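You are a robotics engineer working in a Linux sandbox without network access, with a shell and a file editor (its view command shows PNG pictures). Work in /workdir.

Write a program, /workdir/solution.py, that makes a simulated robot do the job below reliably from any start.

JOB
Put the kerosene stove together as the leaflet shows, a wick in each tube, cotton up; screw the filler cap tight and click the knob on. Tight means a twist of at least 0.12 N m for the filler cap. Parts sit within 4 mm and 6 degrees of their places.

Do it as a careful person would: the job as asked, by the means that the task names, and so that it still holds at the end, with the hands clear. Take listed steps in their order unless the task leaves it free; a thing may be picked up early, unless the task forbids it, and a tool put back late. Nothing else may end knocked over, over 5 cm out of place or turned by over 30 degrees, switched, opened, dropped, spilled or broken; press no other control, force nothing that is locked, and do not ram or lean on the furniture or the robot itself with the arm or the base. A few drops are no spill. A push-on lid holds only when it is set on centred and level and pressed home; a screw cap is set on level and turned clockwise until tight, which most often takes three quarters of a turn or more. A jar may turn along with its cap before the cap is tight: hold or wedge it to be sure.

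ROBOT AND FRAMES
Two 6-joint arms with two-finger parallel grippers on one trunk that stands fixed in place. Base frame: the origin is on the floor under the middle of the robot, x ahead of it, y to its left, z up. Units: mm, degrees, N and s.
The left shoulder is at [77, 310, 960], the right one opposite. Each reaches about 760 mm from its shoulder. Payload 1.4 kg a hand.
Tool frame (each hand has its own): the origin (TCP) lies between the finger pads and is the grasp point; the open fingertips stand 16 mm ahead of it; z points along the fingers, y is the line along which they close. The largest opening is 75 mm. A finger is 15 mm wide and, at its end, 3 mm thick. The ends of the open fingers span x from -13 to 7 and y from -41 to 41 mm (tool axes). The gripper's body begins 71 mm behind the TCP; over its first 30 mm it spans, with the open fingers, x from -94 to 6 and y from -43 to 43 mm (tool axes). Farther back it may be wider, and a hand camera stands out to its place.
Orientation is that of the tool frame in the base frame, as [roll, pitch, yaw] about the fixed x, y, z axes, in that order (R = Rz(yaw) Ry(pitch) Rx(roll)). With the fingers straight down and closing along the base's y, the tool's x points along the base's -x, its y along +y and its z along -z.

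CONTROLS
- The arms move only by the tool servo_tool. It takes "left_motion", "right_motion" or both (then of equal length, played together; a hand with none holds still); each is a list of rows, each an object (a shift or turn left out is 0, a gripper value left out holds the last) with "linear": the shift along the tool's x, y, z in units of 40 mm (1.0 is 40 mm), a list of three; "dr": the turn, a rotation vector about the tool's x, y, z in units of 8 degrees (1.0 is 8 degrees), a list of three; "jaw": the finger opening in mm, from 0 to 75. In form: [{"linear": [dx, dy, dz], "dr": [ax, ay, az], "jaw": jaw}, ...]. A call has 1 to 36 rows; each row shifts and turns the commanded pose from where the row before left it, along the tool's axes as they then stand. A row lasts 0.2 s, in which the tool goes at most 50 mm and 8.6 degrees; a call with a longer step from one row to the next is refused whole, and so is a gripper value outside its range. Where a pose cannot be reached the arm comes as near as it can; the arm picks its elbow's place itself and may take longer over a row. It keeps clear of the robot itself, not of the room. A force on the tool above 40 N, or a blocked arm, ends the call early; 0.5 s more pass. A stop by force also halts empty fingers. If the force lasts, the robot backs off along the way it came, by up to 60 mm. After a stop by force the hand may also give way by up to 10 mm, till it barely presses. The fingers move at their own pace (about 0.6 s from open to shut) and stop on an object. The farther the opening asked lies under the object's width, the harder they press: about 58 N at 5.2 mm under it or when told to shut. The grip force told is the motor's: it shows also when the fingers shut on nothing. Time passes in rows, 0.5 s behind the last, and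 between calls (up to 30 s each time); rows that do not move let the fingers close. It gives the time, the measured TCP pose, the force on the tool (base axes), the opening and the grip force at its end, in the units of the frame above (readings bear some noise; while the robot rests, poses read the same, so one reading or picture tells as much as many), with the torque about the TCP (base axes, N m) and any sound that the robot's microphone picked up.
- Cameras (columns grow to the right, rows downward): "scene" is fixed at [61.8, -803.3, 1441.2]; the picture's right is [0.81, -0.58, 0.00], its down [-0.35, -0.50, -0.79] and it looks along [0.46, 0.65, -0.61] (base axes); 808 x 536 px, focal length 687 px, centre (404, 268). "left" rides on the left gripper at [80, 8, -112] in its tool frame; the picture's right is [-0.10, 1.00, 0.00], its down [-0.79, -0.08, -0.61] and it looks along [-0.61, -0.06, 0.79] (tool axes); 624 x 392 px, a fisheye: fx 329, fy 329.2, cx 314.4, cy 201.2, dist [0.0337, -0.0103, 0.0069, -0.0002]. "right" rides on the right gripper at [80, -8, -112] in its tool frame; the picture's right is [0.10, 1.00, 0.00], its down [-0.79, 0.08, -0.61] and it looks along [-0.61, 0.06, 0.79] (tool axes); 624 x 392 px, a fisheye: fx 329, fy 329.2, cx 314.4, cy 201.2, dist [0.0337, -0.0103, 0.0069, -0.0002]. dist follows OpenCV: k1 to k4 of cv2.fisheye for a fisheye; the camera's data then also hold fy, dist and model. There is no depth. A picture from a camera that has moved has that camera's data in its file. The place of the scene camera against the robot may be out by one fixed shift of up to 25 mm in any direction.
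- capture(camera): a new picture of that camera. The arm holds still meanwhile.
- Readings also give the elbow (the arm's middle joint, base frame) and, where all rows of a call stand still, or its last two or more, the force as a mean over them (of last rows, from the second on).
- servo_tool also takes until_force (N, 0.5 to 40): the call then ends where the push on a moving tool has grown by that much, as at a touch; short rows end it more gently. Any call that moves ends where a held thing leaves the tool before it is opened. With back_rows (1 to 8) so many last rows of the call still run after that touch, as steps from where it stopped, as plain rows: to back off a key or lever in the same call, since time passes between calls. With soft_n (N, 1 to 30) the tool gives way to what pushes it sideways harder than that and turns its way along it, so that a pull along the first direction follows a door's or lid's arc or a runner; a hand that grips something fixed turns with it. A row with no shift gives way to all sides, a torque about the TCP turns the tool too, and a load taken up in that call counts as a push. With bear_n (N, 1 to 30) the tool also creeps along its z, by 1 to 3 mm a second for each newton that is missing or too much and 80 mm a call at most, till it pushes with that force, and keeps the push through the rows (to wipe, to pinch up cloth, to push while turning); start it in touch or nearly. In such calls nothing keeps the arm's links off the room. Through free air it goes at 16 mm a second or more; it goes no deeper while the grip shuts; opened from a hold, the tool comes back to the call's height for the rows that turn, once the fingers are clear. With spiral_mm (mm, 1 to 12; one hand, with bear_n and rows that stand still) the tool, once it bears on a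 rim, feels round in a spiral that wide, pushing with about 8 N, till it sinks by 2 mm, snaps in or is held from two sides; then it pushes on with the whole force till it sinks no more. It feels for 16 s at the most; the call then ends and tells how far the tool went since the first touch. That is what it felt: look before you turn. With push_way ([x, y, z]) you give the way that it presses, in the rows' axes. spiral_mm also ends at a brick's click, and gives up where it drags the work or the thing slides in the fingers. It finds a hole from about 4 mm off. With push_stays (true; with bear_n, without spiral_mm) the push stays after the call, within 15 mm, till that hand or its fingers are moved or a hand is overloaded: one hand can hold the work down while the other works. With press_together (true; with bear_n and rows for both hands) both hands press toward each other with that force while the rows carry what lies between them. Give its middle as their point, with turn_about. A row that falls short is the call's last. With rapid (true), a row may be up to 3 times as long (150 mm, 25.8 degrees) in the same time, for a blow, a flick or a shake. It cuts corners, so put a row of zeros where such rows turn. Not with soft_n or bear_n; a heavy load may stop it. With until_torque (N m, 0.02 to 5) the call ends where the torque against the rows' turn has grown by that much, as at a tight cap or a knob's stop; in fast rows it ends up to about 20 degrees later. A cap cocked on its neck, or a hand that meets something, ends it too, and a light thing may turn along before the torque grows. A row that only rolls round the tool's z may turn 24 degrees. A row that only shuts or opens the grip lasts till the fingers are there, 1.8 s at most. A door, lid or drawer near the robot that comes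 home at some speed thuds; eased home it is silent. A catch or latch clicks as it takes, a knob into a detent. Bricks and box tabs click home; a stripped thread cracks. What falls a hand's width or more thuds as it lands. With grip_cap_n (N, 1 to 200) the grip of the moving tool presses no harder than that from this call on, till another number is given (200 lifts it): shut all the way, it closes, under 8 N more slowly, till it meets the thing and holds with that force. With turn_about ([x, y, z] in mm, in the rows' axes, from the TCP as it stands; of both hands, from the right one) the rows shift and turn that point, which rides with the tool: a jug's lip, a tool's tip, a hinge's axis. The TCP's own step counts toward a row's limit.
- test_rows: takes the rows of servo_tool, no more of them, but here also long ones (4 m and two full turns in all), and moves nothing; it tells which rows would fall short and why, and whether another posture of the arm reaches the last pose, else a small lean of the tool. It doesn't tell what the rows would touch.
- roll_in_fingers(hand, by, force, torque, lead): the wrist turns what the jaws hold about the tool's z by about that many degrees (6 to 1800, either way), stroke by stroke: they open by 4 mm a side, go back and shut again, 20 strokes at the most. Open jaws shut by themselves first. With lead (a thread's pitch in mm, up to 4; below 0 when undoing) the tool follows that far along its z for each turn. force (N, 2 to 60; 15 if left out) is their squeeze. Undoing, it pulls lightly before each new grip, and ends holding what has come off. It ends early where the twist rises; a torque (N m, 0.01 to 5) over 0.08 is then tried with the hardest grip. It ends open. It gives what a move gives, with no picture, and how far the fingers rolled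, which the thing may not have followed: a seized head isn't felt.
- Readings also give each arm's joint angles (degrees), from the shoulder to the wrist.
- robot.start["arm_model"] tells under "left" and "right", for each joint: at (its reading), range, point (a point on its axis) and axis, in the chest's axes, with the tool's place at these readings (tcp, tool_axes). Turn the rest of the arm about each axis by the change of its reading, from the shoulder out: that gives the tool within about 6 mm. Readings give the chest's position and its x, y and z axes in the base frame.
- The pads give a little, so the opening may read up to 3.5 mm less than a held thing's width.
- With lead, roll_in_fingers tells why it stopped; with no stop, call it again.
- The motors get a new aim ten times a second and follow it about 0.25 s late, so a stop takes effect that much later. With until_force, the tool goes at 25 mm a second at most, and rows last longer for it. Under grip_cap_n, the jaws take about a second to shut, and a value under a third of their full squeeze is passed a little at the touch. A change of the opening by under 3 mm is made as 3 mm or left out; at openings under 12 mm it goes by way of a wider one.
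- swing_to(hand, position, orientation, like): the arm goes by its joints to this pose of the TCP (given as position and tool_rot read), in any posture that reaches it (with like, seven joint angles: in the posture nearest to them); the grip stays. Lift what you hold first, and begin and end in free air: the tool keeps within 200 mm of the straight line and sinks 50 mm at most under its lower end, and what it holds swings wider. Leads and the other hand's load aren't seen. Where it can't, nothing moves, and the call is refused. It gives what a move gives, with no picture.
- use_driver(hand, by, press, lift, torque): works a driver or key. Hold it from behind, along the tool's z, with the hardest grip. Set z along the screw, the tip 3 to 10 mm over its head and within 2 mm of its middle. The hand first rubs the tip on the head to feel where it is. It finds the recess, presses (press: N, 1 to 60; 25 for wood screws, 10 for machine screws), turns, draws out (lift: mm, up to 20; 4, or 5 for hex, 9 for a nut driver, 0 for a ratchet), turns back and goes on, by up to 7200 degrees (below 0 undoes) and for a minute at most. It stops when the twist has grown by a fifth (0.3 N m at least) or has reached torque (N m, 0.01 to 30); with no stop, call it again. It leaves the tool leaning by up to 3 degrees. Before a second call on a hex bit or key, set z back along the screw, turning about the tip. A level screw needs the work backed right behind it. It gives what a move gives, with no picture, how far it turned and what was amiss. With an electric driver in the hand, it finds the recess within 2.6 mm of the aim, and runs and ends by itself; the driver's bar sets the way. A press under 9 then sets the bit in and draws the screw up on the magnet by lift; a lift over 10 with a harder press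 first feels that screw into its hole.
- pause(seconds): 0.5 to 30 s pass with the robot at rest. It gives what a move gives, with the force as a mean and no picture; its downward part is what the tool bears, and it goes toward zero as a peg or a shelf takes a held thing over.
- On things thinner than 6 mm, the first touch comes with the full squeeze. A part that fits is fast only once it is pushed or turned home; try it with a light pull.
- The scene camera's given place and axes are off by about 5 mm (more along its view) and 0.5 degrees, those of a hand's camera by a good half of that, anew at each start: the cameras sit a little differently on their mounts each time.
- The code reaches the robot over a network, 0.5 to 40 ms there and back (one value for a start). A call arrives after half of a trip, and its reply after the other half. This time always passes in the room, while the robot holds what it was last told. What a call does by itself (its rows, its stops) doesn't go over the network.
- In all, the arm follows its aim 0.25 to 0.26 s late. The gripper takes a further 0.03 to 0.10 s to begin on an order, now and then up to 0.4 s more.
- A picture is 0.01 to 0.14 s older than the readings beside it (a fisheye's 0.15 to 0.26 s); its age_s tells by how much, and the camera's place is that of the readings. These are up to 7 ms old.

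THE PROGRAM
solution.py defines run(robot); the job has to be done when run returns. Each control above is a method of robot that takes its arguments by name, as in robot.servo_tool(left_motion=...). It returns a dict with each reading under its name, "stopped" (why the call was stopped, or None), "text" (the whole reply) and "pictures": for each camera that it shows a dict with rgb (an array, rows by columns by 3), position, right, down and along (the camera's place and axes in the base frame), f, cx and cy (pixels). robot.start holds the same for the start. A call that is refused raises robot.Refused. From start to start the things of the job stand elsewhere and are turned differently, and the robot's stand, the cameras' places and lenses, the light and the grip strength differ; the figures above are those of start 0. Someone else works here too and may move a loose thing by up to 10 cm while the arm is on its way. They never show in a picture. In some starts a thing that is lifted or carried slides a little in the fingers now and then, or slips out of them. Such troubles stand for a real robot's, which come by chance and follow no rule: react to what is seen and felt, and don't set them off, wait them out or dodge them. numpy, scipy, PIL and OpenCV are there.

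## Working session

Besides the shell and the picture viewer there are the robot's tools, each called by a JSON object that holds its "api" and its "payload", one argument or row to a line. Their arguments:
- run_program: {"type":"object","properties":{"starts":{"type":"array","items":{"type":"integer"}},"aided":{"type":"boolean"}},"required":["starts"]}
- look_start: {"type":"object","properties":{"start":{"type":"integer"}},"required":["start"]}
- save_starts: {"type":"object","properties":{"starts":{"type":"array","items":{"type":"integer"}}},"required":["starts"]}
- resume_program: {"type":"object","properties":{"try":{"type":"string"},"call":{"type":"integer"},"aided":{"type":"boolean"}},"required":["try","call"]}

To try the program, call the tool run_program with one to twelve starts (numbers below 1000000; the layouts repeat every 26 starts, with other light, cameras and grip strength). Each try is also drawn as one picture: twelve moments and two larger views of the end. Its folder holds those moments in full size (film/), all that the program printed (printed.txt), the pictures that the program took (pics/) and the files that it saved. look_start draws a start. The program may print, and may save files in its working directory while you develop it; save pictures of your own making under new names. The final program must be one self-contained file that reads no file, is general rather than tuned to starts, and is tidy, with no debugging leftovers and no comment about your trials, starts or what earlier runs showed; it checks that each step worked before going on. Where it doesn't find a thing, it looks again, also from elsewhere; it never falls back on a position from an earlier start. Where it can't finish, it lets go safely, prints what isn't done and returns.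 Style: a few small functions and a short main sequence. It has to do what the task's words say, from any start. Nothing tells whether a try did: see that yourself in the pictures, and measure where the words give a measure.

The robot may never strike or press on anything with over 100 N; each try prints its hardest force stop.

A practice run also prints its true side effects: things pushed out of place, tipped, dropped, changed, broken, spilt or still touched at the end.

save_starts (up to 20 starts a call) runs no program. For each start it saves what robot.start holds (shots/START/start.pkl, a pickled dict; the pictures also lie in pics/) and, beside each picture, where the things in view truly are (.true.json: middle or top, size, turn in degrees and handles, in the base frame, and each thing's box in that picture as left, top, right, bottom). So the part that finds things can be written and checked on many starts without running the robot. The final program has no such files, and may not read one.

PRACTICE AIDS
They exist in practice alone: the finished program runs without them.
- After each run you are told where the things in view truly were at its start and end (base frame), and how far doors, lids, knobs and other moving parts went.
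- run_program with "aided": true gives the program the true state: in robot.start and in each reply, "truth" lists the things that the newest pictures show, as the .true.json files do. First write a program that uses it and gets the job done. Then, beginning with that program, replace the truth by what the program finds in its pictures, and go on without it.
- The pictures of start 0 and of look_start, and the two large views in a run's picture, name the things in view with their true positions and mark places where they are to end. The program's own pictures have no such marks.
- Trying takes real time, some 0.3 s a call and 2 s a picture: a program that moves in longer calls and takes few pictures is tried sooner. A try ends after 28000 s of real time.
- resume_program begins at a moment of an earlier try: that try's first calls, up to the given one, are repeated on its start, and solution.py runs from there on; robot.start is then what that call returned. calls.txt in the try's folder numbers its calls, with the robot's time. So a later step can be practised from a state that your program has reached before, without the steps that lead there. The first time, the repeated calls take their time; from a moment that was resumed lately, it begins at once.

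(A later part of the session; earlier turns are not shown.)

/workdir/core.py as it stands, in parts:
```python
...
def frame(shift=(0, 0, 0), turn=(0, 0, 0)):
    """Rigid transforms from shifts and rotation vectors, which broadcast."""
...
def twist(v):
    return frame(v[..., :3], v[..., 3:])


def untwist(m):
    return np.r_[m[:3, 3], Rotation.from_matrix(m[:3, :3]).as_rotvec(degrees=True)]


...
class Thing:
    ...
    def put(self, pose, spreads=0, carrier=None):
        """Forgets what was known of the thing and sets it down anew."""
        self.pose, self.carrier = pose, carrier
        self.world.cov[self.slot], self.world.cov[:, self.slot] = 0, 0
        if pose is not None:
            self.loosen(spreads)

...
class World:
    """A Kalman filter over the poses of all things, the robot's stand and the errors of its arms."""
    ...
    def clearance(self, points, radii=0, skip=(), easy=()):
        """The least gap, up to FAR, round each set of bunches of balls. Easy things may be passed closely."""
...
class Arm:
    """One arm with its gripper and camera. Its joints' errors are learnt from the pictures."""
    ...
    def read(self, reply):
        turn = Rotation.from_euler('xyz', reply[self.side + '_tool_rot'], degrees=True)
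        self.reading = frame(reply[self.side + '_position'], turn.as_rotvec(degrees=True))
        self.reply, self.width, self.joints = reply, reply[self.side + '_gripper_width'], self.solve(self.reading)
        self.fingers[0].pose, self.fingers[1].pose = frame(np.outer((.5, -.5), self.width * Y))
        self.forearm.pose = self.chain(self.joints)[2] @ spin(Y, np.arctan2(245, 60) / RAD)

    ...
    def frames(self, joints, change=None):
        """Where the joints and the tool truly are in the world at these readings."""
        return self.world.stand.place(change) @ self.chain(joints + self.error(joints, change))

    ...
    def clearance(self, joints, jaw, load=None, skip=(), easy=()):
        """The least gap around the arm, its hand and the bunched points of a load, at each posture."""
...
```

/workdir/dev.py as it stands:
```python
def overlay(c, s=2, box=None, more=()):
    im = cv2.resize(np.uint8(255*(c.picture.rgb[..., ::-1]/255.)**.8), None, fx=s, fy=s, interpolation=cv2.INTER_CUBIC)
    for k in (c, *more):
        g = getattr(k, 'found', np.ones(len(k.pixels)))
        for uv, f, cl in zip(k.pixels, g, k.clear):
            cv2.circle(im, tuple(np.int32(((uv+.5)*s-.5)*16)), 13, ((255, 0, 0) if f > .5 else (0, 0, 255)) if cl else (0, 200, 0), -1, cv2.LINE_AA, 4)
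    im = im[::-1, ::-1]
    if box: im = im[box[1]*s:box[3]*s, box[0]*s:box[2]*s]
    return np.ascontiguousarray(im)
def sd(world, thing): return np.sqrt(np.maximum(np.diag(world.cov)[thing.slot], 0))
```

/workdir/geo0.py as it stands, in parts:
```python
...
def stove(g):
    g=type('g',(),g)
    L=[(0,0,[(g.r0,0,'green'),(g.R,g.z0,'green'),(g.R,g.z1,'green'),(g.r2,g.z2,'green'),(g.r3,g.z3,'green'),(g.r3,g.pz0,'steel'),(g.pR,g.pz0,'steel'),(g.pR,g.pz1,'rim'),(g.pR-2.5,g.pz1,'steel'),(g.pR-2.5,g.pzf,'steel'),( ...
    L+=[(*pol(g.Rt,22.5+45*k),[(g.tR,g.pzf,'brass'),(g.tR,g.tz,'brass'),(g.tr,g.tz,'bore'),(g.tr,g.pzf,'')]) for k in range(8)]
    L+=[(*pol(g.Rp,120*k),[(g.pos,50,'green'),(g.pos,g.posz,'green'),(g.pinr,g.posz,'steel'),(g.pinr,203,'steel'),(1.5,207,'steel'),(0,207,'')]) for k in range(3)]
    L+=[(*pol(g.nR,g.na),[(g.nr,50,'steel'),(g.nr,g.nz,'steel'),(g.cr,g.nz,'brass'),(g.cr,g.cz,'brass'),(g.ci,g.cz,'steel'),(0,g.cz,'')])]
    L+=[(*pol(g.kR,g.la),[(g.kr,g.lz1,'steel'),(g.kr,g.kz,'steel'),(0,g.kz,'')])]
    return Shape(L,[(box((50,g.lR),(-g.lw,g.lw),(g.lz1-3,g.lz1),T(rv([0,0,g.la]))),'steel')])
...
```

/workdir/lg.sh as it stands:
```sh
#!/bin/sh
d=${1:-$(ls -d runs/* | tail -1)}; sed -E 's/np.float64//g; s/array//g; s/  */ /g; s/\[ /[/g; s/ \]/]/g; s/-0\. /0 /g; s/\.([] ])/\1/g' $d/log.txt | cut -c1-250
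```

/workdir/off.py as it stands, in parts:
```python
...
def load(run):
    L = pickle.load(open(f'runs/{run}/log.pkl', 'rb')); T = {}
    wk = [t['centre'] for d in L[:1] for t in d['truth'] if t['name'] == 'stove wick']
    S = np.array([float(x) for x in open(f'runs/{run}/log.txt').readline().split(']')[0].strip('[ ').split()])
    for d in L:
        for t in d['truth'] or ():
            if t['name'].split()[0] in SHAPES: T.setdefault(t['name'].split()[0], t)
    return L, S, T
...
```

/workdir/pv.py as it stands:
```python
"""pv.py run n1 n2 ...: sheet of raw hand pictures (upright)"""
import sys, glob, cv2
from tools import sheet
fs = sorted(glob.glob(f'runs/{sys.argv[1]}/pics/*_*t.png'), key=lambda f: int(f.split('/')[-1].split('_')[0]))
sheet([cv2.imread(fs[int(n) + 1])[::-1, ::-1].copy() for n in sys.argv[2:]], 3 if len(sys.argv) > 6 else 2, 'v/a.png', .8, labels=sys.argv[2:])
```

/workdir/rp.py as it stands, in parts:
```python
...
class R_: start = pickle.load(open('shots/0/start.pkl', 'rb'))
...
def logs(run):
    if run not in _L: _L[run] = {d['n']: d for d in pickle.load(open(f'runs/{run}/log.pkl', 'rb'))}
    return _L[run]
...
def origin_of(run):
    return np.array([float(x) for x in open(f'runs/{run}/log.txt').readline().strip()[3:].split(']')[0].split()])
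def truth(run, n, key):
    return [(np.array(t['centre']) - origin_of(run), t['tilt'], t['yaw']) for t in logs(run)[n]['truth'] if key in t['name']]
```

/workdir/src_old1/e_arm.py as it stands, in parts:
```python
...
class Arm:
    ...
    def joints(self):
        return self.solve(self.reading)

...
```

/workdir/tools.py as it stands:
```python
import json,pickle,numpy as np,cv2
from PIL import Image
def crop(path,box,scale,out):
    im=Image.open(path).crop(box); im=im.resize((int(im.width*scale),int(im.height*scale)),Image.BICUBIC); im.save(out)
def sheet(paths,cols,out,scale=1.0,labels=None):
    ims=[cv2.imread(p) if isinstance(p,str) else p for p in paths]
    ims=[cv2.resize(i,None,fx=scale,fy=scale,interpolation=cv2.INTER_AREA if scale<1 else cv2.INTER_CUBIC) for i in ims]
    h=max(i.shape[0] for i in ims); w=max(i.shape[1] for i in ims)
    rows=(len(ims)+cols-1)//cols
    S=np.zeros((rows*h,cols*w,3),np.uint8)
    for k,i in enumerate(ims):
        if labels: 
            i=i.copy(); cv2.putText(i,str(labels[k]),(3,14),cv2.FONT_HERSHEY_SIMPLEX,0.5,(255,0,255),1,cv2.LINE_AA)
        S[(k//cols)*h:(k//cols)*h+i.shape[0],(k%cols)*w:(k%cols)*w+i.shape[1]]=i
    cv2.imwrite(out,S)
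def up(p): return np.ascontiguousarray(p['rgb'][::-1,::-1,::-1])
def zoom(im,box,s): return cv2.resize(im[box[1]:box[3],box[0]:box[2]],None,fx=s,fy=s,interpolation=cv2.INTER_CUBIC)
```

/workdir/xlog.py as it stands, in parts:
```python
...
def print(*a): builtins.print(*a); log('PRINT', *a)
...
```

View /workdir/v/a.png

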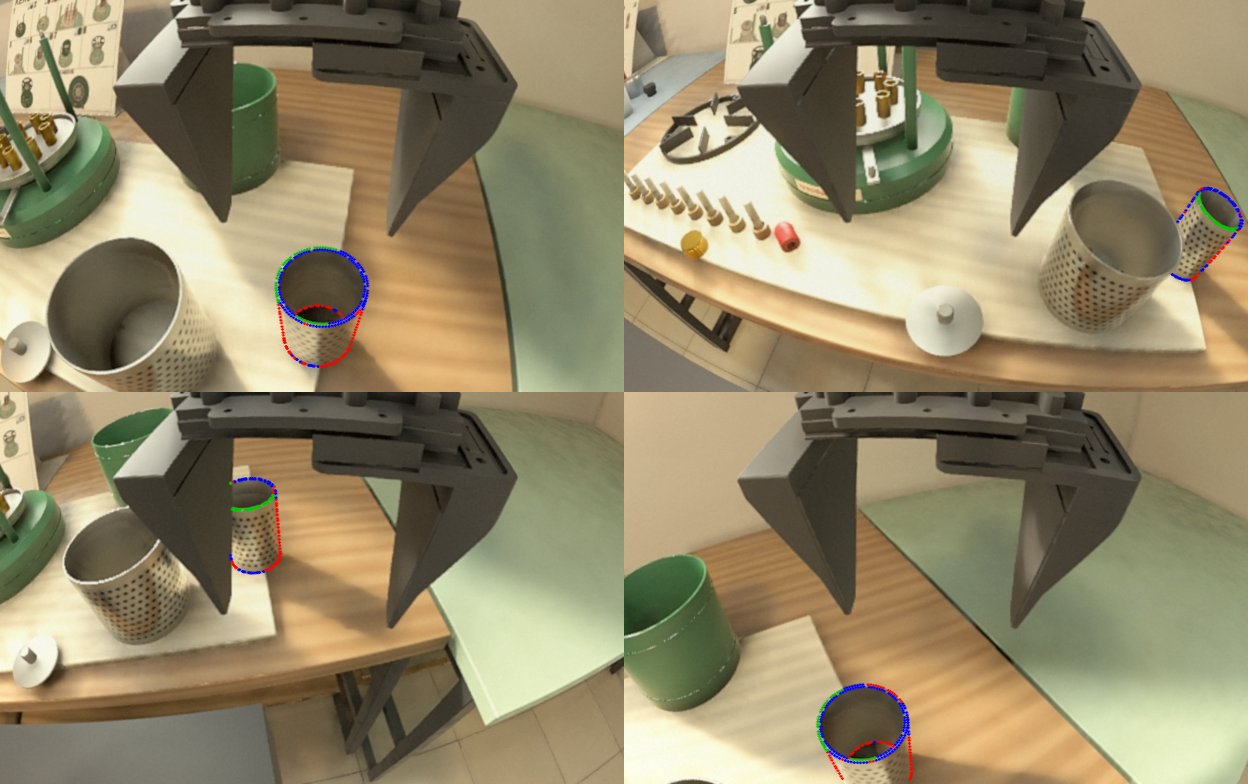

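```bash
cd /workdir && ./lg.sh runs/026_start51 | grep -n -A45 "> plan.*inner" | head -90
```

```text
257:> plan c465 inner sleeve
258-< plan 9.7s right pick(yaw -89 lean 50) place(yaw 118 lean -40) pad [-1.9 0 65.7] w 58.0+16 final False [-149.9 58.9 88]
259-> pick c465 inner sleeve right
260- p158 c468 r inner sleeve 0.50 0.51 d [0.1 -1.6 1.2 -0.5 0 0] at [-3 -483.5 17.7] true[1 2.5 -0.7] t90/90
261- p159 c472 r inner sleeve 0.62 0.63 d [0.2 -0.5 -0.1 0 0 0] at [-2 -482.5 17.2] true[0 1.5 -0.2] t90/90
262- p160 c475 r inner sleeve 0.69 0.69 d [0.1 0.3 0.1 0 0 0] at [-1.6 -482.6 17.1] true[-0.4 1.6 -0.1] t90/90
263- p161 c479 r inner sleeve 0.67 0.67 d [-0.3 -1.2 0.5 -1 0.1 -0] at [-0.6 -482.5 58.4] true[0.6 1.5 -0.4] t90/90
264-< pick 32.8s width 57.0 force 49.9
265-> set_down c479 inner sleeve right
266- p162 c483 r inner sleeve 0.78 0.78 d [0.1 0 0 0 -0.1 -0] at [-147.6 59.3 82.4] true[0.6 0.7 -3.4] t178/178
267- p163 c489 r inner sleeve 0.77 0.77 d [0 0 0.1 0 0 -0] at [-147.4 59.9 52.6] true[0.4 0.1 -1.6] t179/180
268:> plan c496 inner sleeve
269-< plan 3.0s right pick(yaw 8 lean 20) place(yaw 30 lean 20) pad [0 0 76] w 58.0+16 final True [1 -0.1 75.5]
270-> pick c496 inner sleeve right
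271- p164 c498 r inner sleeve 0.71 0.71 d [1.4 -1.3 0.1 0 0 -0] at [-148.4 57.9 44.1] true[0.4 0.1 -0.1] t180/0
272- p165 c504 r inner sleeve 0.68 0.67 d [0 0 0 0 0 0] at [-148.4 57.9 44.2] true[0.4 0.1 -0.2] t180/0
273- p166 c506 r inner sleeve 0.67 0.67 d [0 0 0 0 0 0] at [-148.4 57.9 44.1] true[0.4 0.1 -0.1] t180/0
274- p167 c509 r inner sleeve 0.67 0.67 d [-0.2 0 0.4 -0.1 0.2 0] at [-146.8 57.7 83.9] true[-0.2 0.3 0.1] t180/0
275-< pick 30.9s width 58.2 force 50.3
276-> insert c509 inner sleeve right
277- p168 c512 l inner sleeve 0.90 0.89 d [-0.2 0 0.1 0 0.1 -0] at [4.1 1.3 193.6] true[-0.8 0.6 -0.6] t179/1
278- p169 c513 r inner sleeve 0.84 0.83 d [0.2 0 -0.3 0 -0.2 -0] at [4 1.4 193.4] true[-0.5 0.4 -0.4] t179/1
279- p170 c519 l inner sleeve 0.83 0.82 d [-0.2 0 0.1 0 0.1 0] at [2 0.3 176.8] true[0.8 -0.4 -1.8] t180/0
280- p171 c520 r inner sleeve 0.82 0.83 d [-0.2 0 -0.4 0 0.1 -0] at [2.4 -0.4 176.2] true[0.5 0.3 -1.2] t180/0
281- p172 c526 l inner sleeve 0.84 0.83 d [0.2 0 0 0 -0.1 -0] at [3.3 1.9 153.4] true[-0.1 0 -1.4] t180/1
282- p173 c527 r inner sleeve 0.81 0.82 d [-0.5 0.1 -0.6 0.1 0.2 0] at [2.7 1.8 152.8] true[0.3 0.2 -0.8] t180/0
283- p174 c532 l inner sleeve 0.82 0.79 d [0.1 0 0 0 0 0] at [3.9 1.2 153.3] true[-0.7 0.7 -1.3] t180/0
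284- p175 c533 r inner sleeve 0.81 0.81 d [-0.4 0 -0.5 0 0.1 -0] at [3.5 1 152.7] true[-0.4 1 -0.7] t180/0
285- p176 c538 l inner sleeve 0.79 0.77 d [-0.1 0 0.2 0 0.1 -0] at [3.7 0.3 154.4] true[-0.4 0.7 -1.4] t180/0
286- p177 c539 r inner sleeve 0.79 0.79 d [-0.3 0 -0.6 0 0 0] at [3.2 0.2 153.7] true[0 0.8 -0.7] t180/0
287- p178 c544 l inner sleeve 0.82 0.80 d [0 0 0.1 0 0 -0] at [4.5 1.4 154.3] true[-0.1 0.6 -1.3] t180/0
288- p179 c545 r inner sleeve 0.80 0.81 d [-0.5 0 -0.7 0 0.2 -0] at [4.3 0.9 153.4] true[0 1 -0.4] t180/0
289- p180 c547 l inner sleeve 0.81 0.85 d [-0.4 0 0.3 0 0.2 -0] at [5.6 2.2 147.6] true[-0.1 -0.1 -1.6] t177/3
290- p181 c548 r inner sleeve 0.83 0.82 d [-0.4 -0.1 -0.7 0 0 -0] at [5.3 1.6 146.6] true[0 0.4 -0.6] t177/3
291- p182 c550 l inner sleeve 0.87 0.86 d [0.3 0 0 0 -0.1 -0] at [2.6 0.3 152.4] true[-1.2 1.6 -1.4] t180/0
292- p183 c551 r inner sleeve 0.79 0.80 d [-0.4 0 -0.6 0 0.2 -0] at [1.6 0.7 151.9] true[0.6 1.2 -0.9] t180/0
293- p184 c556 l inner sleeve 0.78 0.79 d [-0.2 0 0.1 0 0.2 -0] at [4.9 0.5 155] true[0.6 0.4 -1] t180/1
294- p185 c557 r inner sleeve 0.81 0.82 d [-0.3 0 -0.6 0 0 -0] at [4.7 0.1 154.2] true[0.5 0.9 -0.2] t180/1
295- p186 c562 l inner sleeve 0.76 0.75 d [0.1 0 0.1 0 0 0] at [3.7 1.5 154.4] true[-0.3 0.4 -1.4] t180/0
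296- p187 c563 r inner sleeve 0.81 0.81 d [-0.4 0.1 -0.6 0 0.1 -0] at [3.4 1.3 153.7] true[-0.2 0.7 -0.7] t180/0
297- p188 c568 l inner sleeve 0.79 0.80 d [-0.2 0 0.1 0 0.1 -0] at [5.1 1.3 154.6] true[-0.6 0.5 -1.6] t180/1
298- p189 c569 r inner sleeve 0.80 0.81 d [-0.4 0.1 -0.6 0 0 -0] at [4.8 1 153.8] true[-0.5 0.9 -0.8] t180/1
299- p190 c571 l inner sleeve 0.84 0.86 d [-0.3 0 0.3 0 0.1 -0] at [6.2 2 147.4] true[0.4 -0.1 -1.4] t177/3
300- p191 c572 r inner sleeve 0.82 0.83 d [-0.6 -0.1 -0.7 -0.1 0.1 -0] at [6 1.5 146.5] true[0.5 0.5 -0.5] t177/3
301- p192 c578 l inner sleeve 0.80 0.80 d [0 0 0 0 0.1 0] at [6.2 2.4 154.6] true[0.3 0.6 -1.6] t179/1
302- p193 c579 r inner sleeve 0.82 0.84 d [-0.3 0 -0.6 0 0 -0] at [5.7 2.4 154] true[0.6 0.6 -1] t179/1
303- p194 c584 l inner sleeve 0.79 0.81 d [-0.1 0 0.1 0 0.1 0] at [4.3 1.3 154.3] true[0.1 -0.1 -1.3] t180/0
304- p195 c585 r inner sleeve 0.81 0.80 d [-0.2 0 -0.5 0 0.1 -0] at [4.5 0.7 153.5] true[-0.3 0.5 -0.5] t180/0
305- p196 c590 l inner sleeve 0.79 0.82 d [0.2 0 0.1 0 0 -0] at [5.8 2.1 155.2] true[-0.5 1.2 -1.2] t180/1
306- p197 c591 r inner sleeve 0.83 0.84 d [-0.3 0.1 -0.5 0.1 0.1 -0] at [5.1 2.2 154.7] true[0.1 1 -0.7] t180/1
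307- p198 c596 l inner sleeve 0.80 0.83 d [0.1 0 0.1 0 -0.1 0] at [6 2.4 156.3] true[0.2 0.9 -1.3] t179/1
308- p199 c597 r inner sleeve 0.84 0.84 d [-0.3 0 -0.5 0 0.1 -0] at [5.8 2.2 155.7] true[0.4 1.1 -0.7] t179/1
309- p200 c599 l inner sleeve 0.83 0.58 d [-0.4 0 0.2 0 0.2 0] at [6.6 2.5 147.3] true[-0.3 0.9 -1.3] t178/2
310- p201 c600 r inner sleeve 0.82 0.83 d [-0.2 -0.1 -0.5 -0.1 0 -0] at [6.2 2.5 146.8] true[0.1 0.8 -0.8] t178/2
311- p202 c606 l inner sleeve 0.80 0.81 d [0.1 0 0 0 0 -0] at [6.2 2.4 154.5] true[0 1 -1.5] t179/1
312- p203 c607 r inner sleeve 0.83 0.82 d [-0.2 0 -0.5 0 0.1 -0] at [6 2.1 153.8] true[0.2 1.2 -0.8] t179/1
313- p204 c612 l inner sleeve 0.80 0.80 d [-0.2 0 0.1 0 0.1 0] at [6.3 2.4 156.1] true[-0.1 1 -1.1] t179/1
--
336:> plan c672 inner sleeve
337-< plan 2.1s right pick(yaw 8 lean 20) place(yaw 30 lean 20) pad [-1 0 78.8] w 58.0+16 final True [0.8 0.1 75.5]
338-> pick c672 inner sleeve right
339- p224 c674 r inner sleeve 0.68 0.68 d [0.5 0.7 0.1 0 0 0] at [-148 58.7 44.2] true[0 0.3 -0.2] t180/0
340- p225 c676 r inner sleeve 0.68 0.69 d [0.1 0 -0.1 0 0 0] at [-147.9 58.8 44.1] true[-0.1 0.2 -0.1] t180/0
341- p226 c678 r inner sleeve 0.67 0.67 d [0.1 0 -0.1 0 0 0] at [-147.8 58.8 44.1] true[-0.2 0.2 -0.1] t180/0
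342- p227 c681 r inner sleeve 0.65 0.65 d [0.3 -0.3 0 -0.3 -0.1 0] at [-145.7 57.6 83.9] true[-0.3 0.4 0.1] t180/0
343-< pick 19.4s width 58.2 force 49.8
344-> insert c681 inner sleeve right
345- p228 c684 l inner sleeve 0.89 0.91 d [0 -0.1 0.1 0 -0.1 -0] at [4.3 0.3 194.4] true[0.1 0.7 -0.4] t179/1
346- p229 c685 r inner sleeve 0.82 0.82 d [0 0 -0.2 0 0 -0] at [4.3 0.2 194.2] true[0.3 0.7 -0.2] t179/1
347- p230 c691 l inner sleeve 0.90 0.90 d [0.3 0 -0.1 0 -0.1 0] at [4 2 178.9] true[0.8 0 0.1] t180/1
348- p231 c692 r inner sleeve 0.83 0.84 d [0 0 -0.1 0 0.1 -0] at [4.3 1.6 178.8] true[0.6 0.1 0.2] t180/1
349- p232 c697 l inner sleeve 0.88 0.87 d [-0.1 0 0 0 0.1 0] at [4.5 2.6 181] true[0.4 0.8 -1] t179/1
350- p233 c698 r inner sleeve 0.84 0.85 d [-0.2 0 -0.3 0 0 -0] at [4.6 2.1 180.7] true[0.3 1.1 -0.7] t179/1
351- p234 c703 l inner sleeve 0.86 0.84 d [0.3 0 -0.1 0 -0.1 -0] at [5.4 3.9 181.7] true[0.4 0.7 -0.7] t179/1
352- p235 c704 r inner sleeve 0.86 0.85 d [-0.3 0 -0.3 0 0.1 0] at [5.3 3.7 181.5] true[0.6 0.5 -0.5] t179/1
353- p236 c709 l inner sleeve 0.83 0.82 d [0.2 0 0 0 0 -0] at [5.8 4.3 181.7] true[0.1 0.3 -0.7] t179/1
354- p237 c710 r inner sleeve 0.85 0.84 d [-0.3 0 -0.3 0 0.1 0] at [5.6 4.1 181.4] true[0.3 0.2 -0.4] t179/1
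355- p238 c716 l inner sleeve 0.89 0.89 d [0.2 0 0.1 0 -0.1 -0] at [12.2 6.5 169.9] true[-0.1 0.3 -0.9] t177/3
356- p239 c717 r inner sleeve 0.83 0.84 d [0 0 -0.3 0 -0.1 0] at [12.1 6.3 169.7] true[0.1 0.1 -0.7] t177/3
357- p240 c722 l inner sleeve 0.92 0.91 d [0 0 0.1 0 0 0] at [13.4 6.7 170] true[-0.2 1.2 -1] t177/3
358- p241 c723 r inner sleeve 0.83 0.83 d [-0.1 0 -0.4 0 0 -0] at [13.5 6.4 169.7] true[-0.1 1.2 -0.7] t177/3
359- p242 c728 l inner sleeve 0.89 0.89 d [-0.1 0 0.1 0 0.1 0] at [13.6 7 170] true[0.7 1 -1] t177/3
360- p243 c729 r inner sleeve 0.82 0.83 d [-0.1 0 -0.4 0 0 -0] at [13.9 6.5 169.7] true[0.7 1.1 -0.7] t177/3
361- p244 c734 l inner sleeve 0.90 0.91 d [0 0 0.1 0 0.1 0] at [14.1 7 170.1] true[0.5 1.1 -1.1] t177/3
362- p245 c735 r inner sleeve 0.82 0.82 d [-0.2 0 -0.4 0 0 0] at [13.9 6.7 169.8] true[0.6 1 -0.8] t177/3
363- p246 c737 l inner sleeve 0.85 0.86 d [-1.5 -0.1 0.2 0 1 0] at [13.8 7.3 168.7] true[-0.1 0.9 -0.7] t175/5
364- p247 c738 r inner sleeve 0.82 0.80 d [-0.2 -0.1 -0.3 -0.1 0.2 0] at [13.6 7.2 168.6] true[1.2 0.6 -0.6] t175/5
365- p248 c744 l inner sleeve 0.90 0.90 d [-0.1 0 0 0 0.1 0] at [14.3 7.6 170.3] true[1.6 0.6 -1.3] t177/3
366- p249 c745 r inner sleeve 0.82 0.81 d [-0.3 0 -0.4 0 0.1 0] at [14.6 7 169.8] true[1.4 0.9 -0.8] t177/3
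367- p250 c750 l inner sleeve 0.89 0.89 d [-0.1 0 0.1 0 0.1 0] at [14.5 7.4 170.1] true[0.6 0.8 -1.1] t177/3
```

```bash
cd /workdir && cat > t30.py <<'E'
from rp import *
run='026_start51'
L=logs(run); print({t['name'] for d in L.values() for t in d['truth']})
for n in (150,168,170,172,176,180,190,200,228,230,232,236,238,246):
    d=L[n]; ws=[c for c,_,_ in truth(run,n,'wick') if c[2]>80]
    print(n, 'stove est', untwist(d['things']['stove']), 'wicks mean', np.mean(ws,0), len(ws), 'inner', truth(run,n,'inner')[0][0], 'tool', d['tool'][:3,3])
E
OMP_NUM_THREADS=1 python3 t30.py | sed 's/np.float..//g'; python3 zo.py 026_start51 inner 158 159 162 163 164 168 172 180 228 232 238 246
```

```text
{'stove tank', 'cream work board', 'inner burner sleeve', 'filler cap', 'heat shield', 'outer burner sleeve', 'flame spreader', 'stove wick', 'pan support', 'lever knob'}
150 stove est [ 0.6  -0.32  0.    0.    0.   -0.36] wicks mean [  0.5    0.88 107.5 ] 8 inner [  -2. -481.   17.] tool [-131.74   63.56  198.72]
168 stove est [ 0.31 -0.1   0.    0.    0.   -0.29] wicks mean [  0.    0.5 101. ] 8 inner [  3.   2. 193.] tool [-137.55  107.41  228.38]
170 stove est [ 0.82 -0.09  0.    0.    0.   -0.28] wicks mean [  0.    0.5 101. ] 8 inner [  2.   0. 175.] tool [-137.52  107.46  228.35]
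172 stove est [ 1.15 -0.02  0.    0.    0.   -0.23] wicks mean [  0.    0.5 101. ] 8 inner [  2.   2. 152.] tool [-137.65  107.42  228.33]
176 stove est [ 1.38 -0.02  0.    0.    0.   -0.17] wicks mean [  0.    0.5 101. ] 8 inner [  2.   1. 153.] tool [-137.79  107.19  228.14]
180 stove est [ 1.49  0.07  0.    0.    0.   -0.17] wicks mean [  0.     0.62 101.  ] 8 inner [  4.   2. 146.] tool [-137.91  107.01  227.99]
190 stove est [ 1.58 -0.06  0.    0.    0.   -0.23] wicks mean [  0.25   0.75 101.  ] 8 inner [  5.   2. 146.] tool [-138.1   106.74  227.71]
200 stove est [ 1.33  0.45  0.    0.    0.   -0.21] wicks mean [  0.5    0.88 101.  ] 8 inner [  5.   3. 146.] tool [-138.21  106.5   227.54]
228 stove est [ 0.39 -0.02  0.    0.    0.   -0.31] wicks mean [  0.5    0.88 101.  ] 8 inner [  4.   1. 194.] tool [-105.38   70.36  249.23]
230 stove est [ 0.75  1.12  0.    0.    0.   -0.32] wicks mean [  0.5    0.88 101.  ] 8 inner [  4.   1. 179.] tool [-105.18   70.14  249.24]
232 stove est [ 0.83  1.46  0.    0.    0.   -0.27] wicks mean [  0.5    0.88 101.  ] 8 inner [  4.   2. 180.] tool [-105.2    70.02  249.3 ]
236 stove est [ 0.89  1.64  0.    0.    0.   -0.31] wicks mean [  0.5    0.88 101.  ] 8 inner [  5.   3. 181.] tool [-105.3    69.73  249.25]
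238 stove est [ 1.03  1.88  0.    0.    0.   -0.32] wicks mean [  0.75   0.88 101.  ] 8 inner [ 11.   5. 169.] tool [-105.36   69.62  249.24]
246 stove est [ 1.64  2.24  0.    0.    0.   -0.29] wicks mean [  1.25   1.12 101.  ] 8 inner [ 12.   6. 168.] tool [-105.49   69.19  249.21]
```

View /workdir/v/a.png

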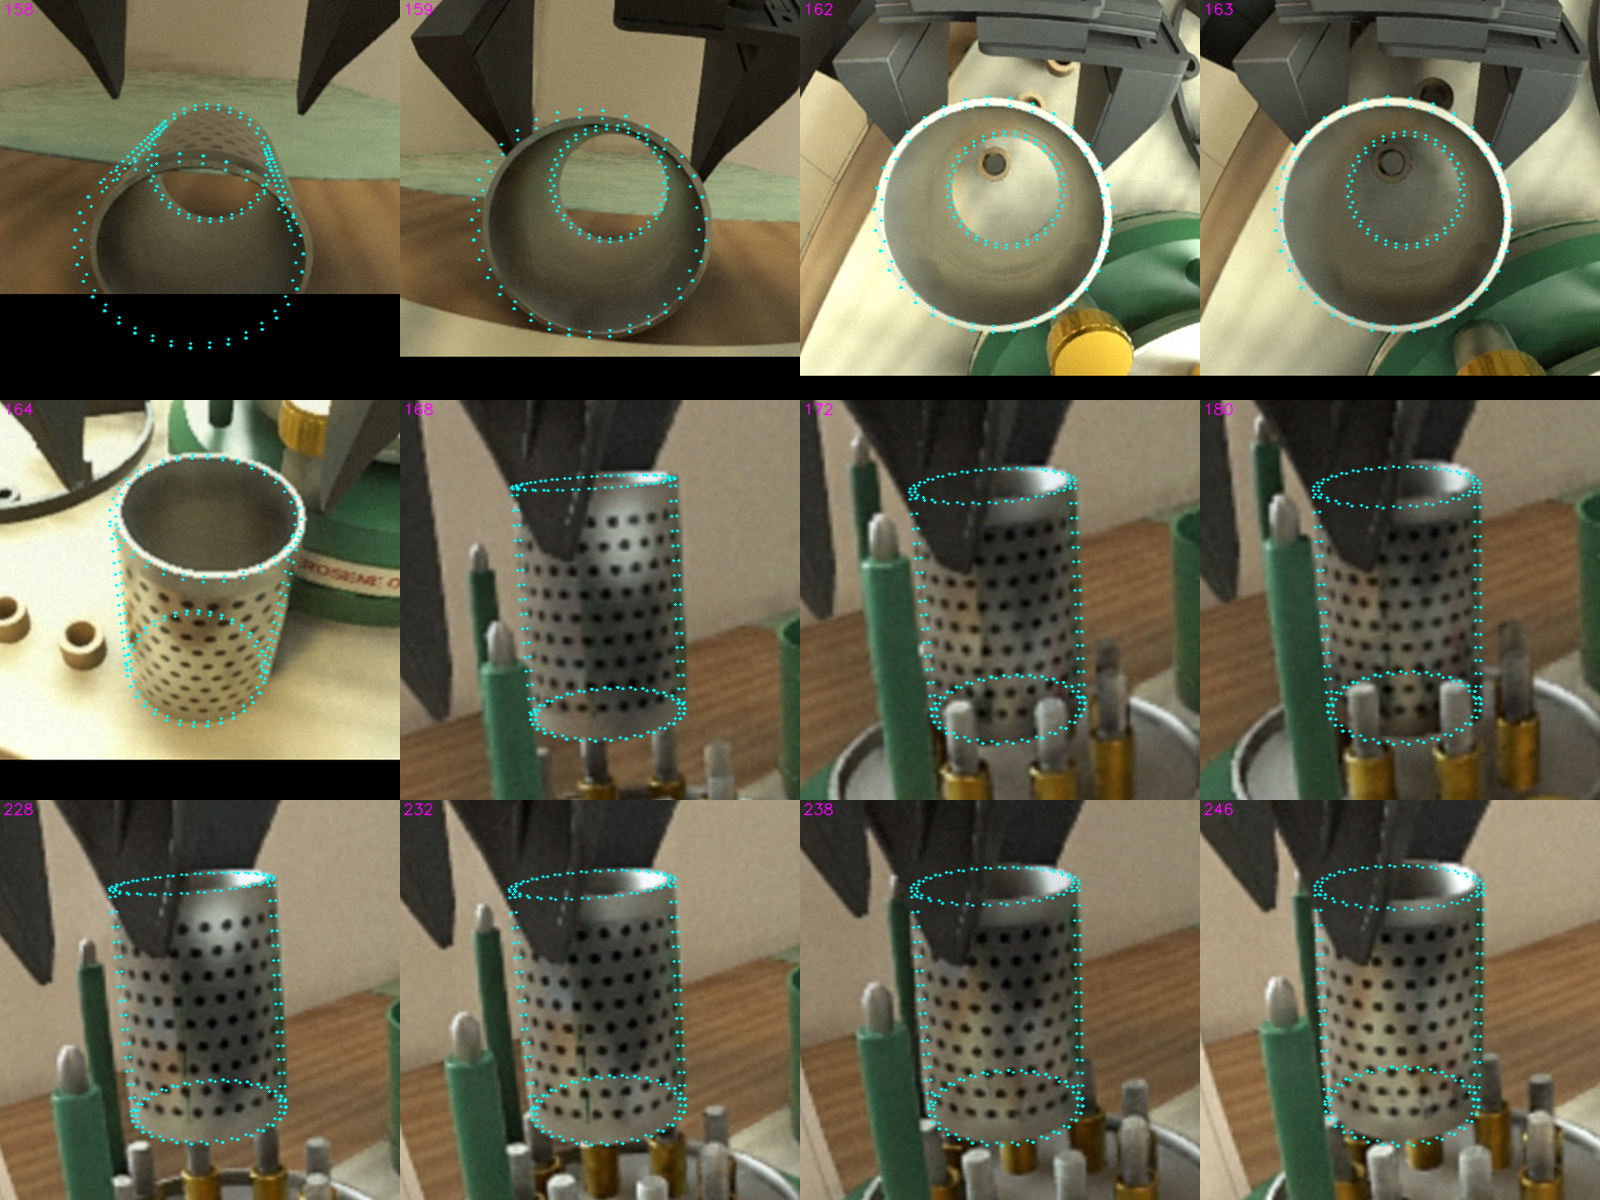

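```bash
cd /workdir && sed -n '512,530p;684,716p' runs/026_start51/calls.txt | cut -c1-260; ./lg.sh runs/026_start51 | grep -E "NOTE|PRINT"
```

```text
512 1197.4 s capture
513 1198.0 s capture
514 1199.9 s servo_tool
515 1203.0 s servo_tool
516 1206.2 s servo_tool
517 1209.3 s servo_tool
518 1212.5 s servo_tool
519 1212.5 s capture
520 1213.1 s capture
521 1215.3 s servo_tool
522 1218.4 s servo_tool
523 1221.5 s servo_tool
524 1224.7 s servo_tool
525 1227.8 s servo_tool
526 1227.9 s capture
527 1228.4 s capture
528 1232.1 s servo_tool
529 1235.3 s servo_tool
530 1238.4 s servo_tool
684 1577.1 s capture
685 1577.7 s capture
686 1579.5 s servo_tool
687 1582.6 s servo_tool
688 1585.8 s servo_tool
689 1588.9 s servo_tool
690 1592.1 s servo_tool
691 1592.1 s capture
692 1592.6 s capture
693 1596.3 s servo_tool
694 1599.4 s servo_tool
695 1602.5 s servo_tool
696 1605.7 s servo_tool
697 1605.7 s capture
698 1606.2 s capture
699 1609.9 s servo_tool
700 1613.0 s servo_tool
701 1616.2 s servo_tool
702 1619.3 s servo_tool
703 1619.3 s capture
704 1619.8 s capture
705 1623.4 s servo_tool
706 1626.6 s servo_tool
707 1629.7 s servo_tool
708 1632.9 s servo_tool
709 1632.9 s capture
710 1633.4 s capture
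711 1635.7 s servo_tool
712 1638.8 s servo_tool
713 1641.9 s servo_tool
714 1645.1 s servo_tool
715 1648.2 s servo_tool
716 1648.2 s capture
 F6.7z115 F10.2z114 F13.6z114 F18.4z114 F19.3z113 NOTE call 200 None ['heard: snap']
PRINT the inner sleeve does not go in; trying again
PRINT the inner sleeve does not go in; trying again
PRINT the inner sleeve does not go in; trying again
 NOTE call 1065 None ["right hand out of reach, approached as far as the arm can: row 15 (row 15: the arm would meet the robot's body; short by 8.0 mm and 3.0 degrees)"]
PRINT the right arm was stopped: out of reach; trying again
 NOTE call 1067 None ["right hand out of reach, approached as far as the arm can: row 1 (row 1: the arm would meet the robot's body; short by 12.0 mm and 3.0 degrees)"]
PRINT the right arm was stopped: out of reach; trying again
 NOTE call 1069 None ["right hand out of reach, approached as far as the arm can: row 1 (row 1: the arm would meet the robot's body; short by 11.0 mm and 3.0 degrees)"]
PRINT the right arm was stopped: out of reach; trying again
 NOTE call 1071 None ["right hand out of reach, approached as far as the arm can: row 1 (row 1: the arm would meet the robot's body; short by 11.0 mm and 3.0 degrees)"]
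PRINT the right arm was stopped: out of reach; trying again
 NOTE call 1073 None ["right hand out of reach, approached as far as the arm can: row 1 (row 1: the arm would meet the robot's body; short by 11.0 mm and 3.0 degrees)"]
PRINT the right arm was stopped: out of reach; trying again
PRINT gave up on the inner sleeve Not done: inner sleeve, flame spreader, outer sleeve, heat shield, pan support
 NOTE call 1075 None ["right hand out of reach, approached as far as the arm can: row 1 (row 1: the arm would meet the robot's body; short by 11.0 mm and 3.0 degrees)"]
PRINT the right arm was stopped: out of reach; the hands may not be clear
```

```bash
cd /workdir && python3 pv.py 026_start51 172 173 232 233 238 239; python3 - <<'E'
import pickle
L={d['n']:d for d in pickle.load(open('/workdir/runs/026_start51/log.pkl','rb'))}
import numpy as np; np.set_printoptions(precision=2,suppress=True)
print(L[173].keys())
for n in (169,171,173,175,177,179,181,229,231,233,235,237,239,241): print(n, L[n]['tool'][:3,3], L[n]['tool'][:3,2], L[n]['position'])
E
```

```text
dict_keys(['position', 'right', 'down', 'along', 'f', 'cx', 'cy', 'fy', 'dist', 'model', 'age_s', 'rgb', 'h', 'jaw', 'truth', 'tool', 'cam', 'n', 'things', 'call'])
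169 [  1.68  -0.05 231.2 ] [ 0.31  0.18 -0.93] [ 343.  -191.3 1057.5]
171 [  0.23  -1.54 214.07] [ 0.3   0.17 -0.94] [ 341.8 -191.  1041.8]
173 [  0.4    0.35 190.62] [ 0.3   0.18 -0.94] [ 341.9 -189.8 1018.2]
175 [  1.17  -0.28 190.66] [ 0.3   0.17 -0.94] [ 342.8 -190.5 1018.5]
177 [  0.89  -1.01 191.54] [ 0.3   0.17 -0.94] [ 342.3 -191.4 1019.2]
179 [  1.91  -0.41 191.22] [ 0.3   0.17 -0.94] [ 343.2 -190.7 1018.8]
181 [  1.63  -0.19 184.21] [ 0.34  0.19 -0.92] [ 339.8 -190.5 1006.1]
229 [  0.8   -1.66 235.03] [ 0.3   0.17 -0.94] [ 342.2 -191.5 1062.2]
231 [  0.86  -0.36 219.85] [ 0.3   0.18 -0.94] [ 342.2 -191.1 1047.7]
233 [  0.99   0.   221.6 ] [ 0.3   0.18 -0.94] [ 342.7 -191.2 1049. ]
235 [  1.46   1.42 222.42] [ 0.31  0.18 -0.93] [ 343.1 -190.7 1049.3]
237 [  1.69   1.84 222.32] [ 0.31  0.18 -0.93] [ 343.  -189.9 1048.9]
239 [  6.9    3.62 210.29] [ 0.34  0.19 -0.92] [ 345.5 -189.  1032.6]
241 [  8.46   3.78 210.3 ] [ 0.33  0.19 -0.92] [ 347.1 -188.1 1033.1]
```

View /workdir/v/a.png

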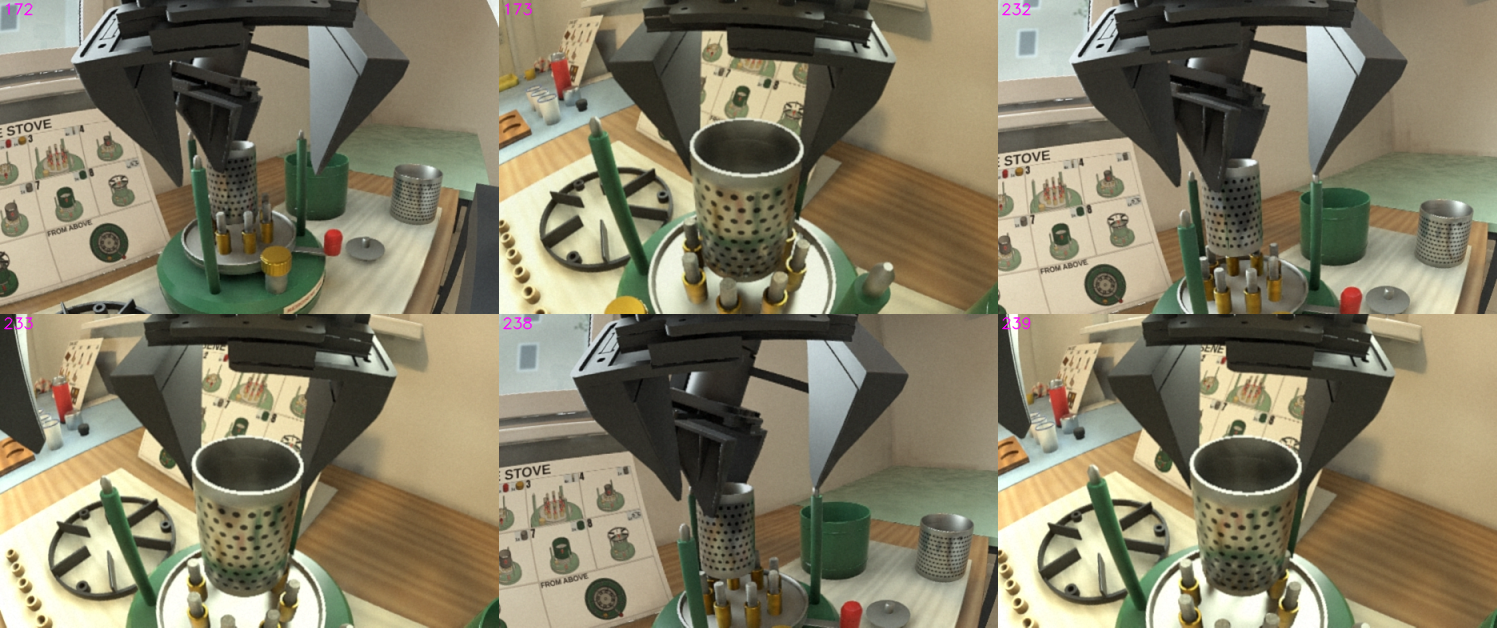

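```bash
cd /workdir && ls runs/026_start51/film; head -1 runs/026_start51/log.txt; python3 - <<'E'
import pickle
L={d['n']:d for d in pickle.load(open('/workdir/runs/026_start51/log.pkl','rb'))}
for n in (168,170,172,174,180,182,190,228,230,232,236,238,240,246): print(n, L[n]['h'], L[n]['position'], L[n]['along'])
E
```

```text
00_0s.png
01_84s.png
02_152s.png
03_246s.png
04_389s.png
05_604s.png
06_842s.png
07_1093s.png
08_1348s.png
09_1662s.png
10_2049s.png
11_2442s.png
S [ 435. -130.  752.] 8
168 left [ 199.4   59.1 1015.3] [ 0.7304 -0.6531 -0.1999]
170 left [ 199.2   59.  1015. ] [ 0.73   -0.6533 -0.2005]
172 left [ 199.1   58.9 1014.8] [ 0.7298 -0.6534 -0.201 ]
174 left [ 199.    58.8 1014.2] [ 0.73   -0.6532 -0.2012]
180 left [ 198.9   58.6 1013.9] [ 0.73   -0.653  -0.2016]
182 left [ 198.9   58.6 1013.9] [ 0.73   -0.653  -0.2016]
190 left [ 198.7   58.4 1014. ] [ 0.7302 -0.6528 -0.2017]
228 left [ 222.4   15.4 1022.8] [ 0.79   -0.607  -0.0859]
230 left [ 222.3   15.3 1022.6] [ 0.7895 -0.6076 -0.0867]
232 left [ 222.3   15.1 1022.5] [ 0.7894 -0.6077 -0.0867]
236 left [ 222.2   14.9 1022.4] [ 0.7893 -0.6079 -0.0865]
238 left [ 222.    15.  1022.4] [ 0.7892 -0.6081 -0.0866]
240 left [ 222.    14.9 1022.4] [ 0.7892 -0.6081 -0.0865]
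246 left [ 222.    14.7 1022.2] [ 0.7893 -0.608  -0.0863]
```

```bash
cd /workdir && python3 -c "
from tools import *
sheet(['runs/026_start51/film/'+f for f in ('08_1348s.png','09_1662s.png')],2,'v/a.png')"
```

```text
(no output)
```

View /workdir/v/a.png

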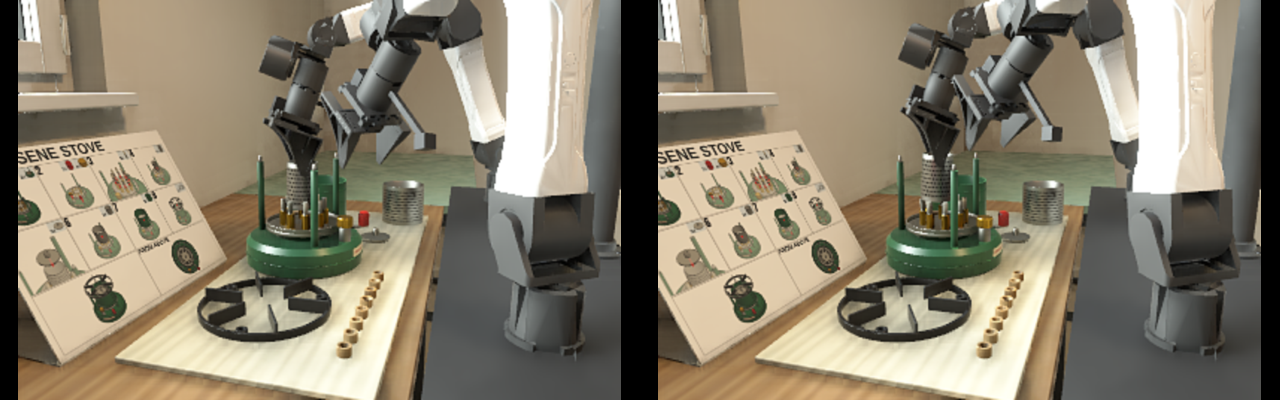

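```bash
cd /workdir && cat t27.py; cat > t31.py <<'E'
from rp import *
run='026_start51'; L=logs(run); S=origin_of(run)
w=World(); w.stand.put(frame(-S)); w.arms=l,r=[Arm(R_,w,s) for s in ('left','right')]
def setarm(a,d):
    cam=frame(d['position']); cam[:3,:3]=np.c_[d['right'],d['down'],d['along']]
    T=twist(untwist(cam@inv(a.camera.pose)))
    a.read({a.side+'_position':T[:3,3],a.side+'_tool_rot':Rotation.from_matrix(T[:3,:3]).as_euler('xyz',degrees=True),a.side+'_gripper_width':d['jaw']})
w.stove.put(frame())
for n in (168,170,172,174,176,178,180,228,230,232,234,236,238):
    setarm(l,L[n]); setarm(r,L[n+1])
    print(n,'R',r.joints,'gap',r.clearance(r.joints[None],r.width,skip=[w.stove]),l.clearance(l.joints[None],l.width), 'stove', r.clearance(r.joints[None],r.width,skip=l.body))
print(l.joints)
for a in w.arms: print(a.frames(a.joints)[:,:3,3])
E
OMP_NUM_THREADS=1 python3 t31.py
```

```text
from fake import *
import re
data = pickle.load(open('runs/028_start0/probe.pkl', 'rb'))[0]
robot = Fake(0); world = World(); world.stand.put(frame()); world.arms = L, R = [Arm(robot, world, s) for s in ('left', 'right')]
for t in (world.board, world.table, world.leaflet): t.pose = None
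def setq(a, q):
    T = a.chain(np.array(q, float))[-1]; robot.pose[a.side] = T; a.order = T; a.jaw = 75; a.send([], rest=1)
B = {'body': [], 'other': []}; from collections import Counter; C = Counter()
for kind, side, q, qo, text in data:
    a = L if side == 'left' else R; m = re.search(r'\(row (\d+): ([^;]*); short by ([\d.]+)', text)
    C[kind, m and m[2]] += 1
    if not m or 'meet' not in m[2] or int(m[1]) < 7: continue
    k = int(m[1]) - 5; step = norm(a.chain(q[1])[-1][:3, 3] - a.chain(q[0])[-1][:3, 3]); qb = q[k] + (q[k - 1] - q[k]) * min(1, float(m[3]) / step)
    w = 'body' if 'body' in m[2] else 'other' if 'other' in m[2] else None
    if w: B[w].append((a, qb, qo))
def gaps():
    G = {}
    for w, rows in B.items():
        G[w] = []
        for a, qb, qo in rows:
            setq(a.other(), qo); G[w].append(a.clearance(qb[None], 75, None, a.other().body if w == 'body' else [world.stand])[0])
        G[w] = np.array(G[w]); print(w, len(rows), np.percentile(G[w], [0, 5, 25, 50, 75, 90, 95, 100]))
    return G
if __name__ == '__main__': print(C); gaps()
168 R [ 24.16  22.84 -13.    60.13   1.38  -4.51] gap [14.36] [50.] stove [50.]
170 R [24.38 22.91 -9.31 57.03  0.97 -4.51] gap [14.9] [50.] stove [49.16]
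172 R [24.54 23.1  -4.3  51.59  1.12 -4.5 ] gap [14.06] [50.] stove [39.93]
174 R [24.52 23.24 -4.53 51.74  0.97 -4.84] gap [13.54] [50.] stove [40.6]
176 R [24.39 22.99 -4.36 51.73  0.96 -4.79] gap [14.68] [50.] stove [41.83]
178 R [24.41 23.28 -4.67 51.8   1.02 -4.75] gap [13.47] [50.] stove [41.16]
180 R [24.64 21.33  0.31 46.39  0.89 -4.53] gap [17.38] [50.] stove [36.77]
228 R [ 24.1   22.94 -14.13  61.42   0.98  -4.14] gap [-6.87] [42.1] stove [50.]
230 R [ 24.23  22.87 -10.68  58.22   1.19  -4.38] gap [-5.74] [41.92] stove [50.]
232 R [ 24.22  22.86 -11.01  58.4    1.29  -4.53] gap [-6.01] [41.79] stove [50.]
234 R [ 24.28  22.77 -11.05  58.2    1.35  -4.56] gap [-6.52] [41.76] stove [50.]
236 R [ 24.38  22.78 -10.99  58.05   1.24  -4.4 ] gap [-6.92] [41.74] stove [50.]
238 R [24.37 22.19 -6.93 52.81  1.19 -4.46] gap [-6.39] [41.87] stove [46.24]
[-58.33   9.86   7.84  27.46  17.35 -17.2 ]
[[-375.    430.    207.9 ]
 [-364.5   412.98  207.9 ]
 [-340.78  374.51  468.  ]
 [-208.68  160.33  450.7 ]
 [-181.28  115.92  398.23]
 [-181.28  115.92  398.23]
 [-105.02   63.17  253.23]]
[[-375.   -170.    207.9 ]
 [-356.78 -161.75  207.9 ]
 [-265.97 -120.61  452.35]
 [ -36.29  -16.56  445.79]
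 [ -11.1    -5.15  377.15]
 [ -11.1    -5.15  377.15]
 [   8.46    3.75  206.38]]
```

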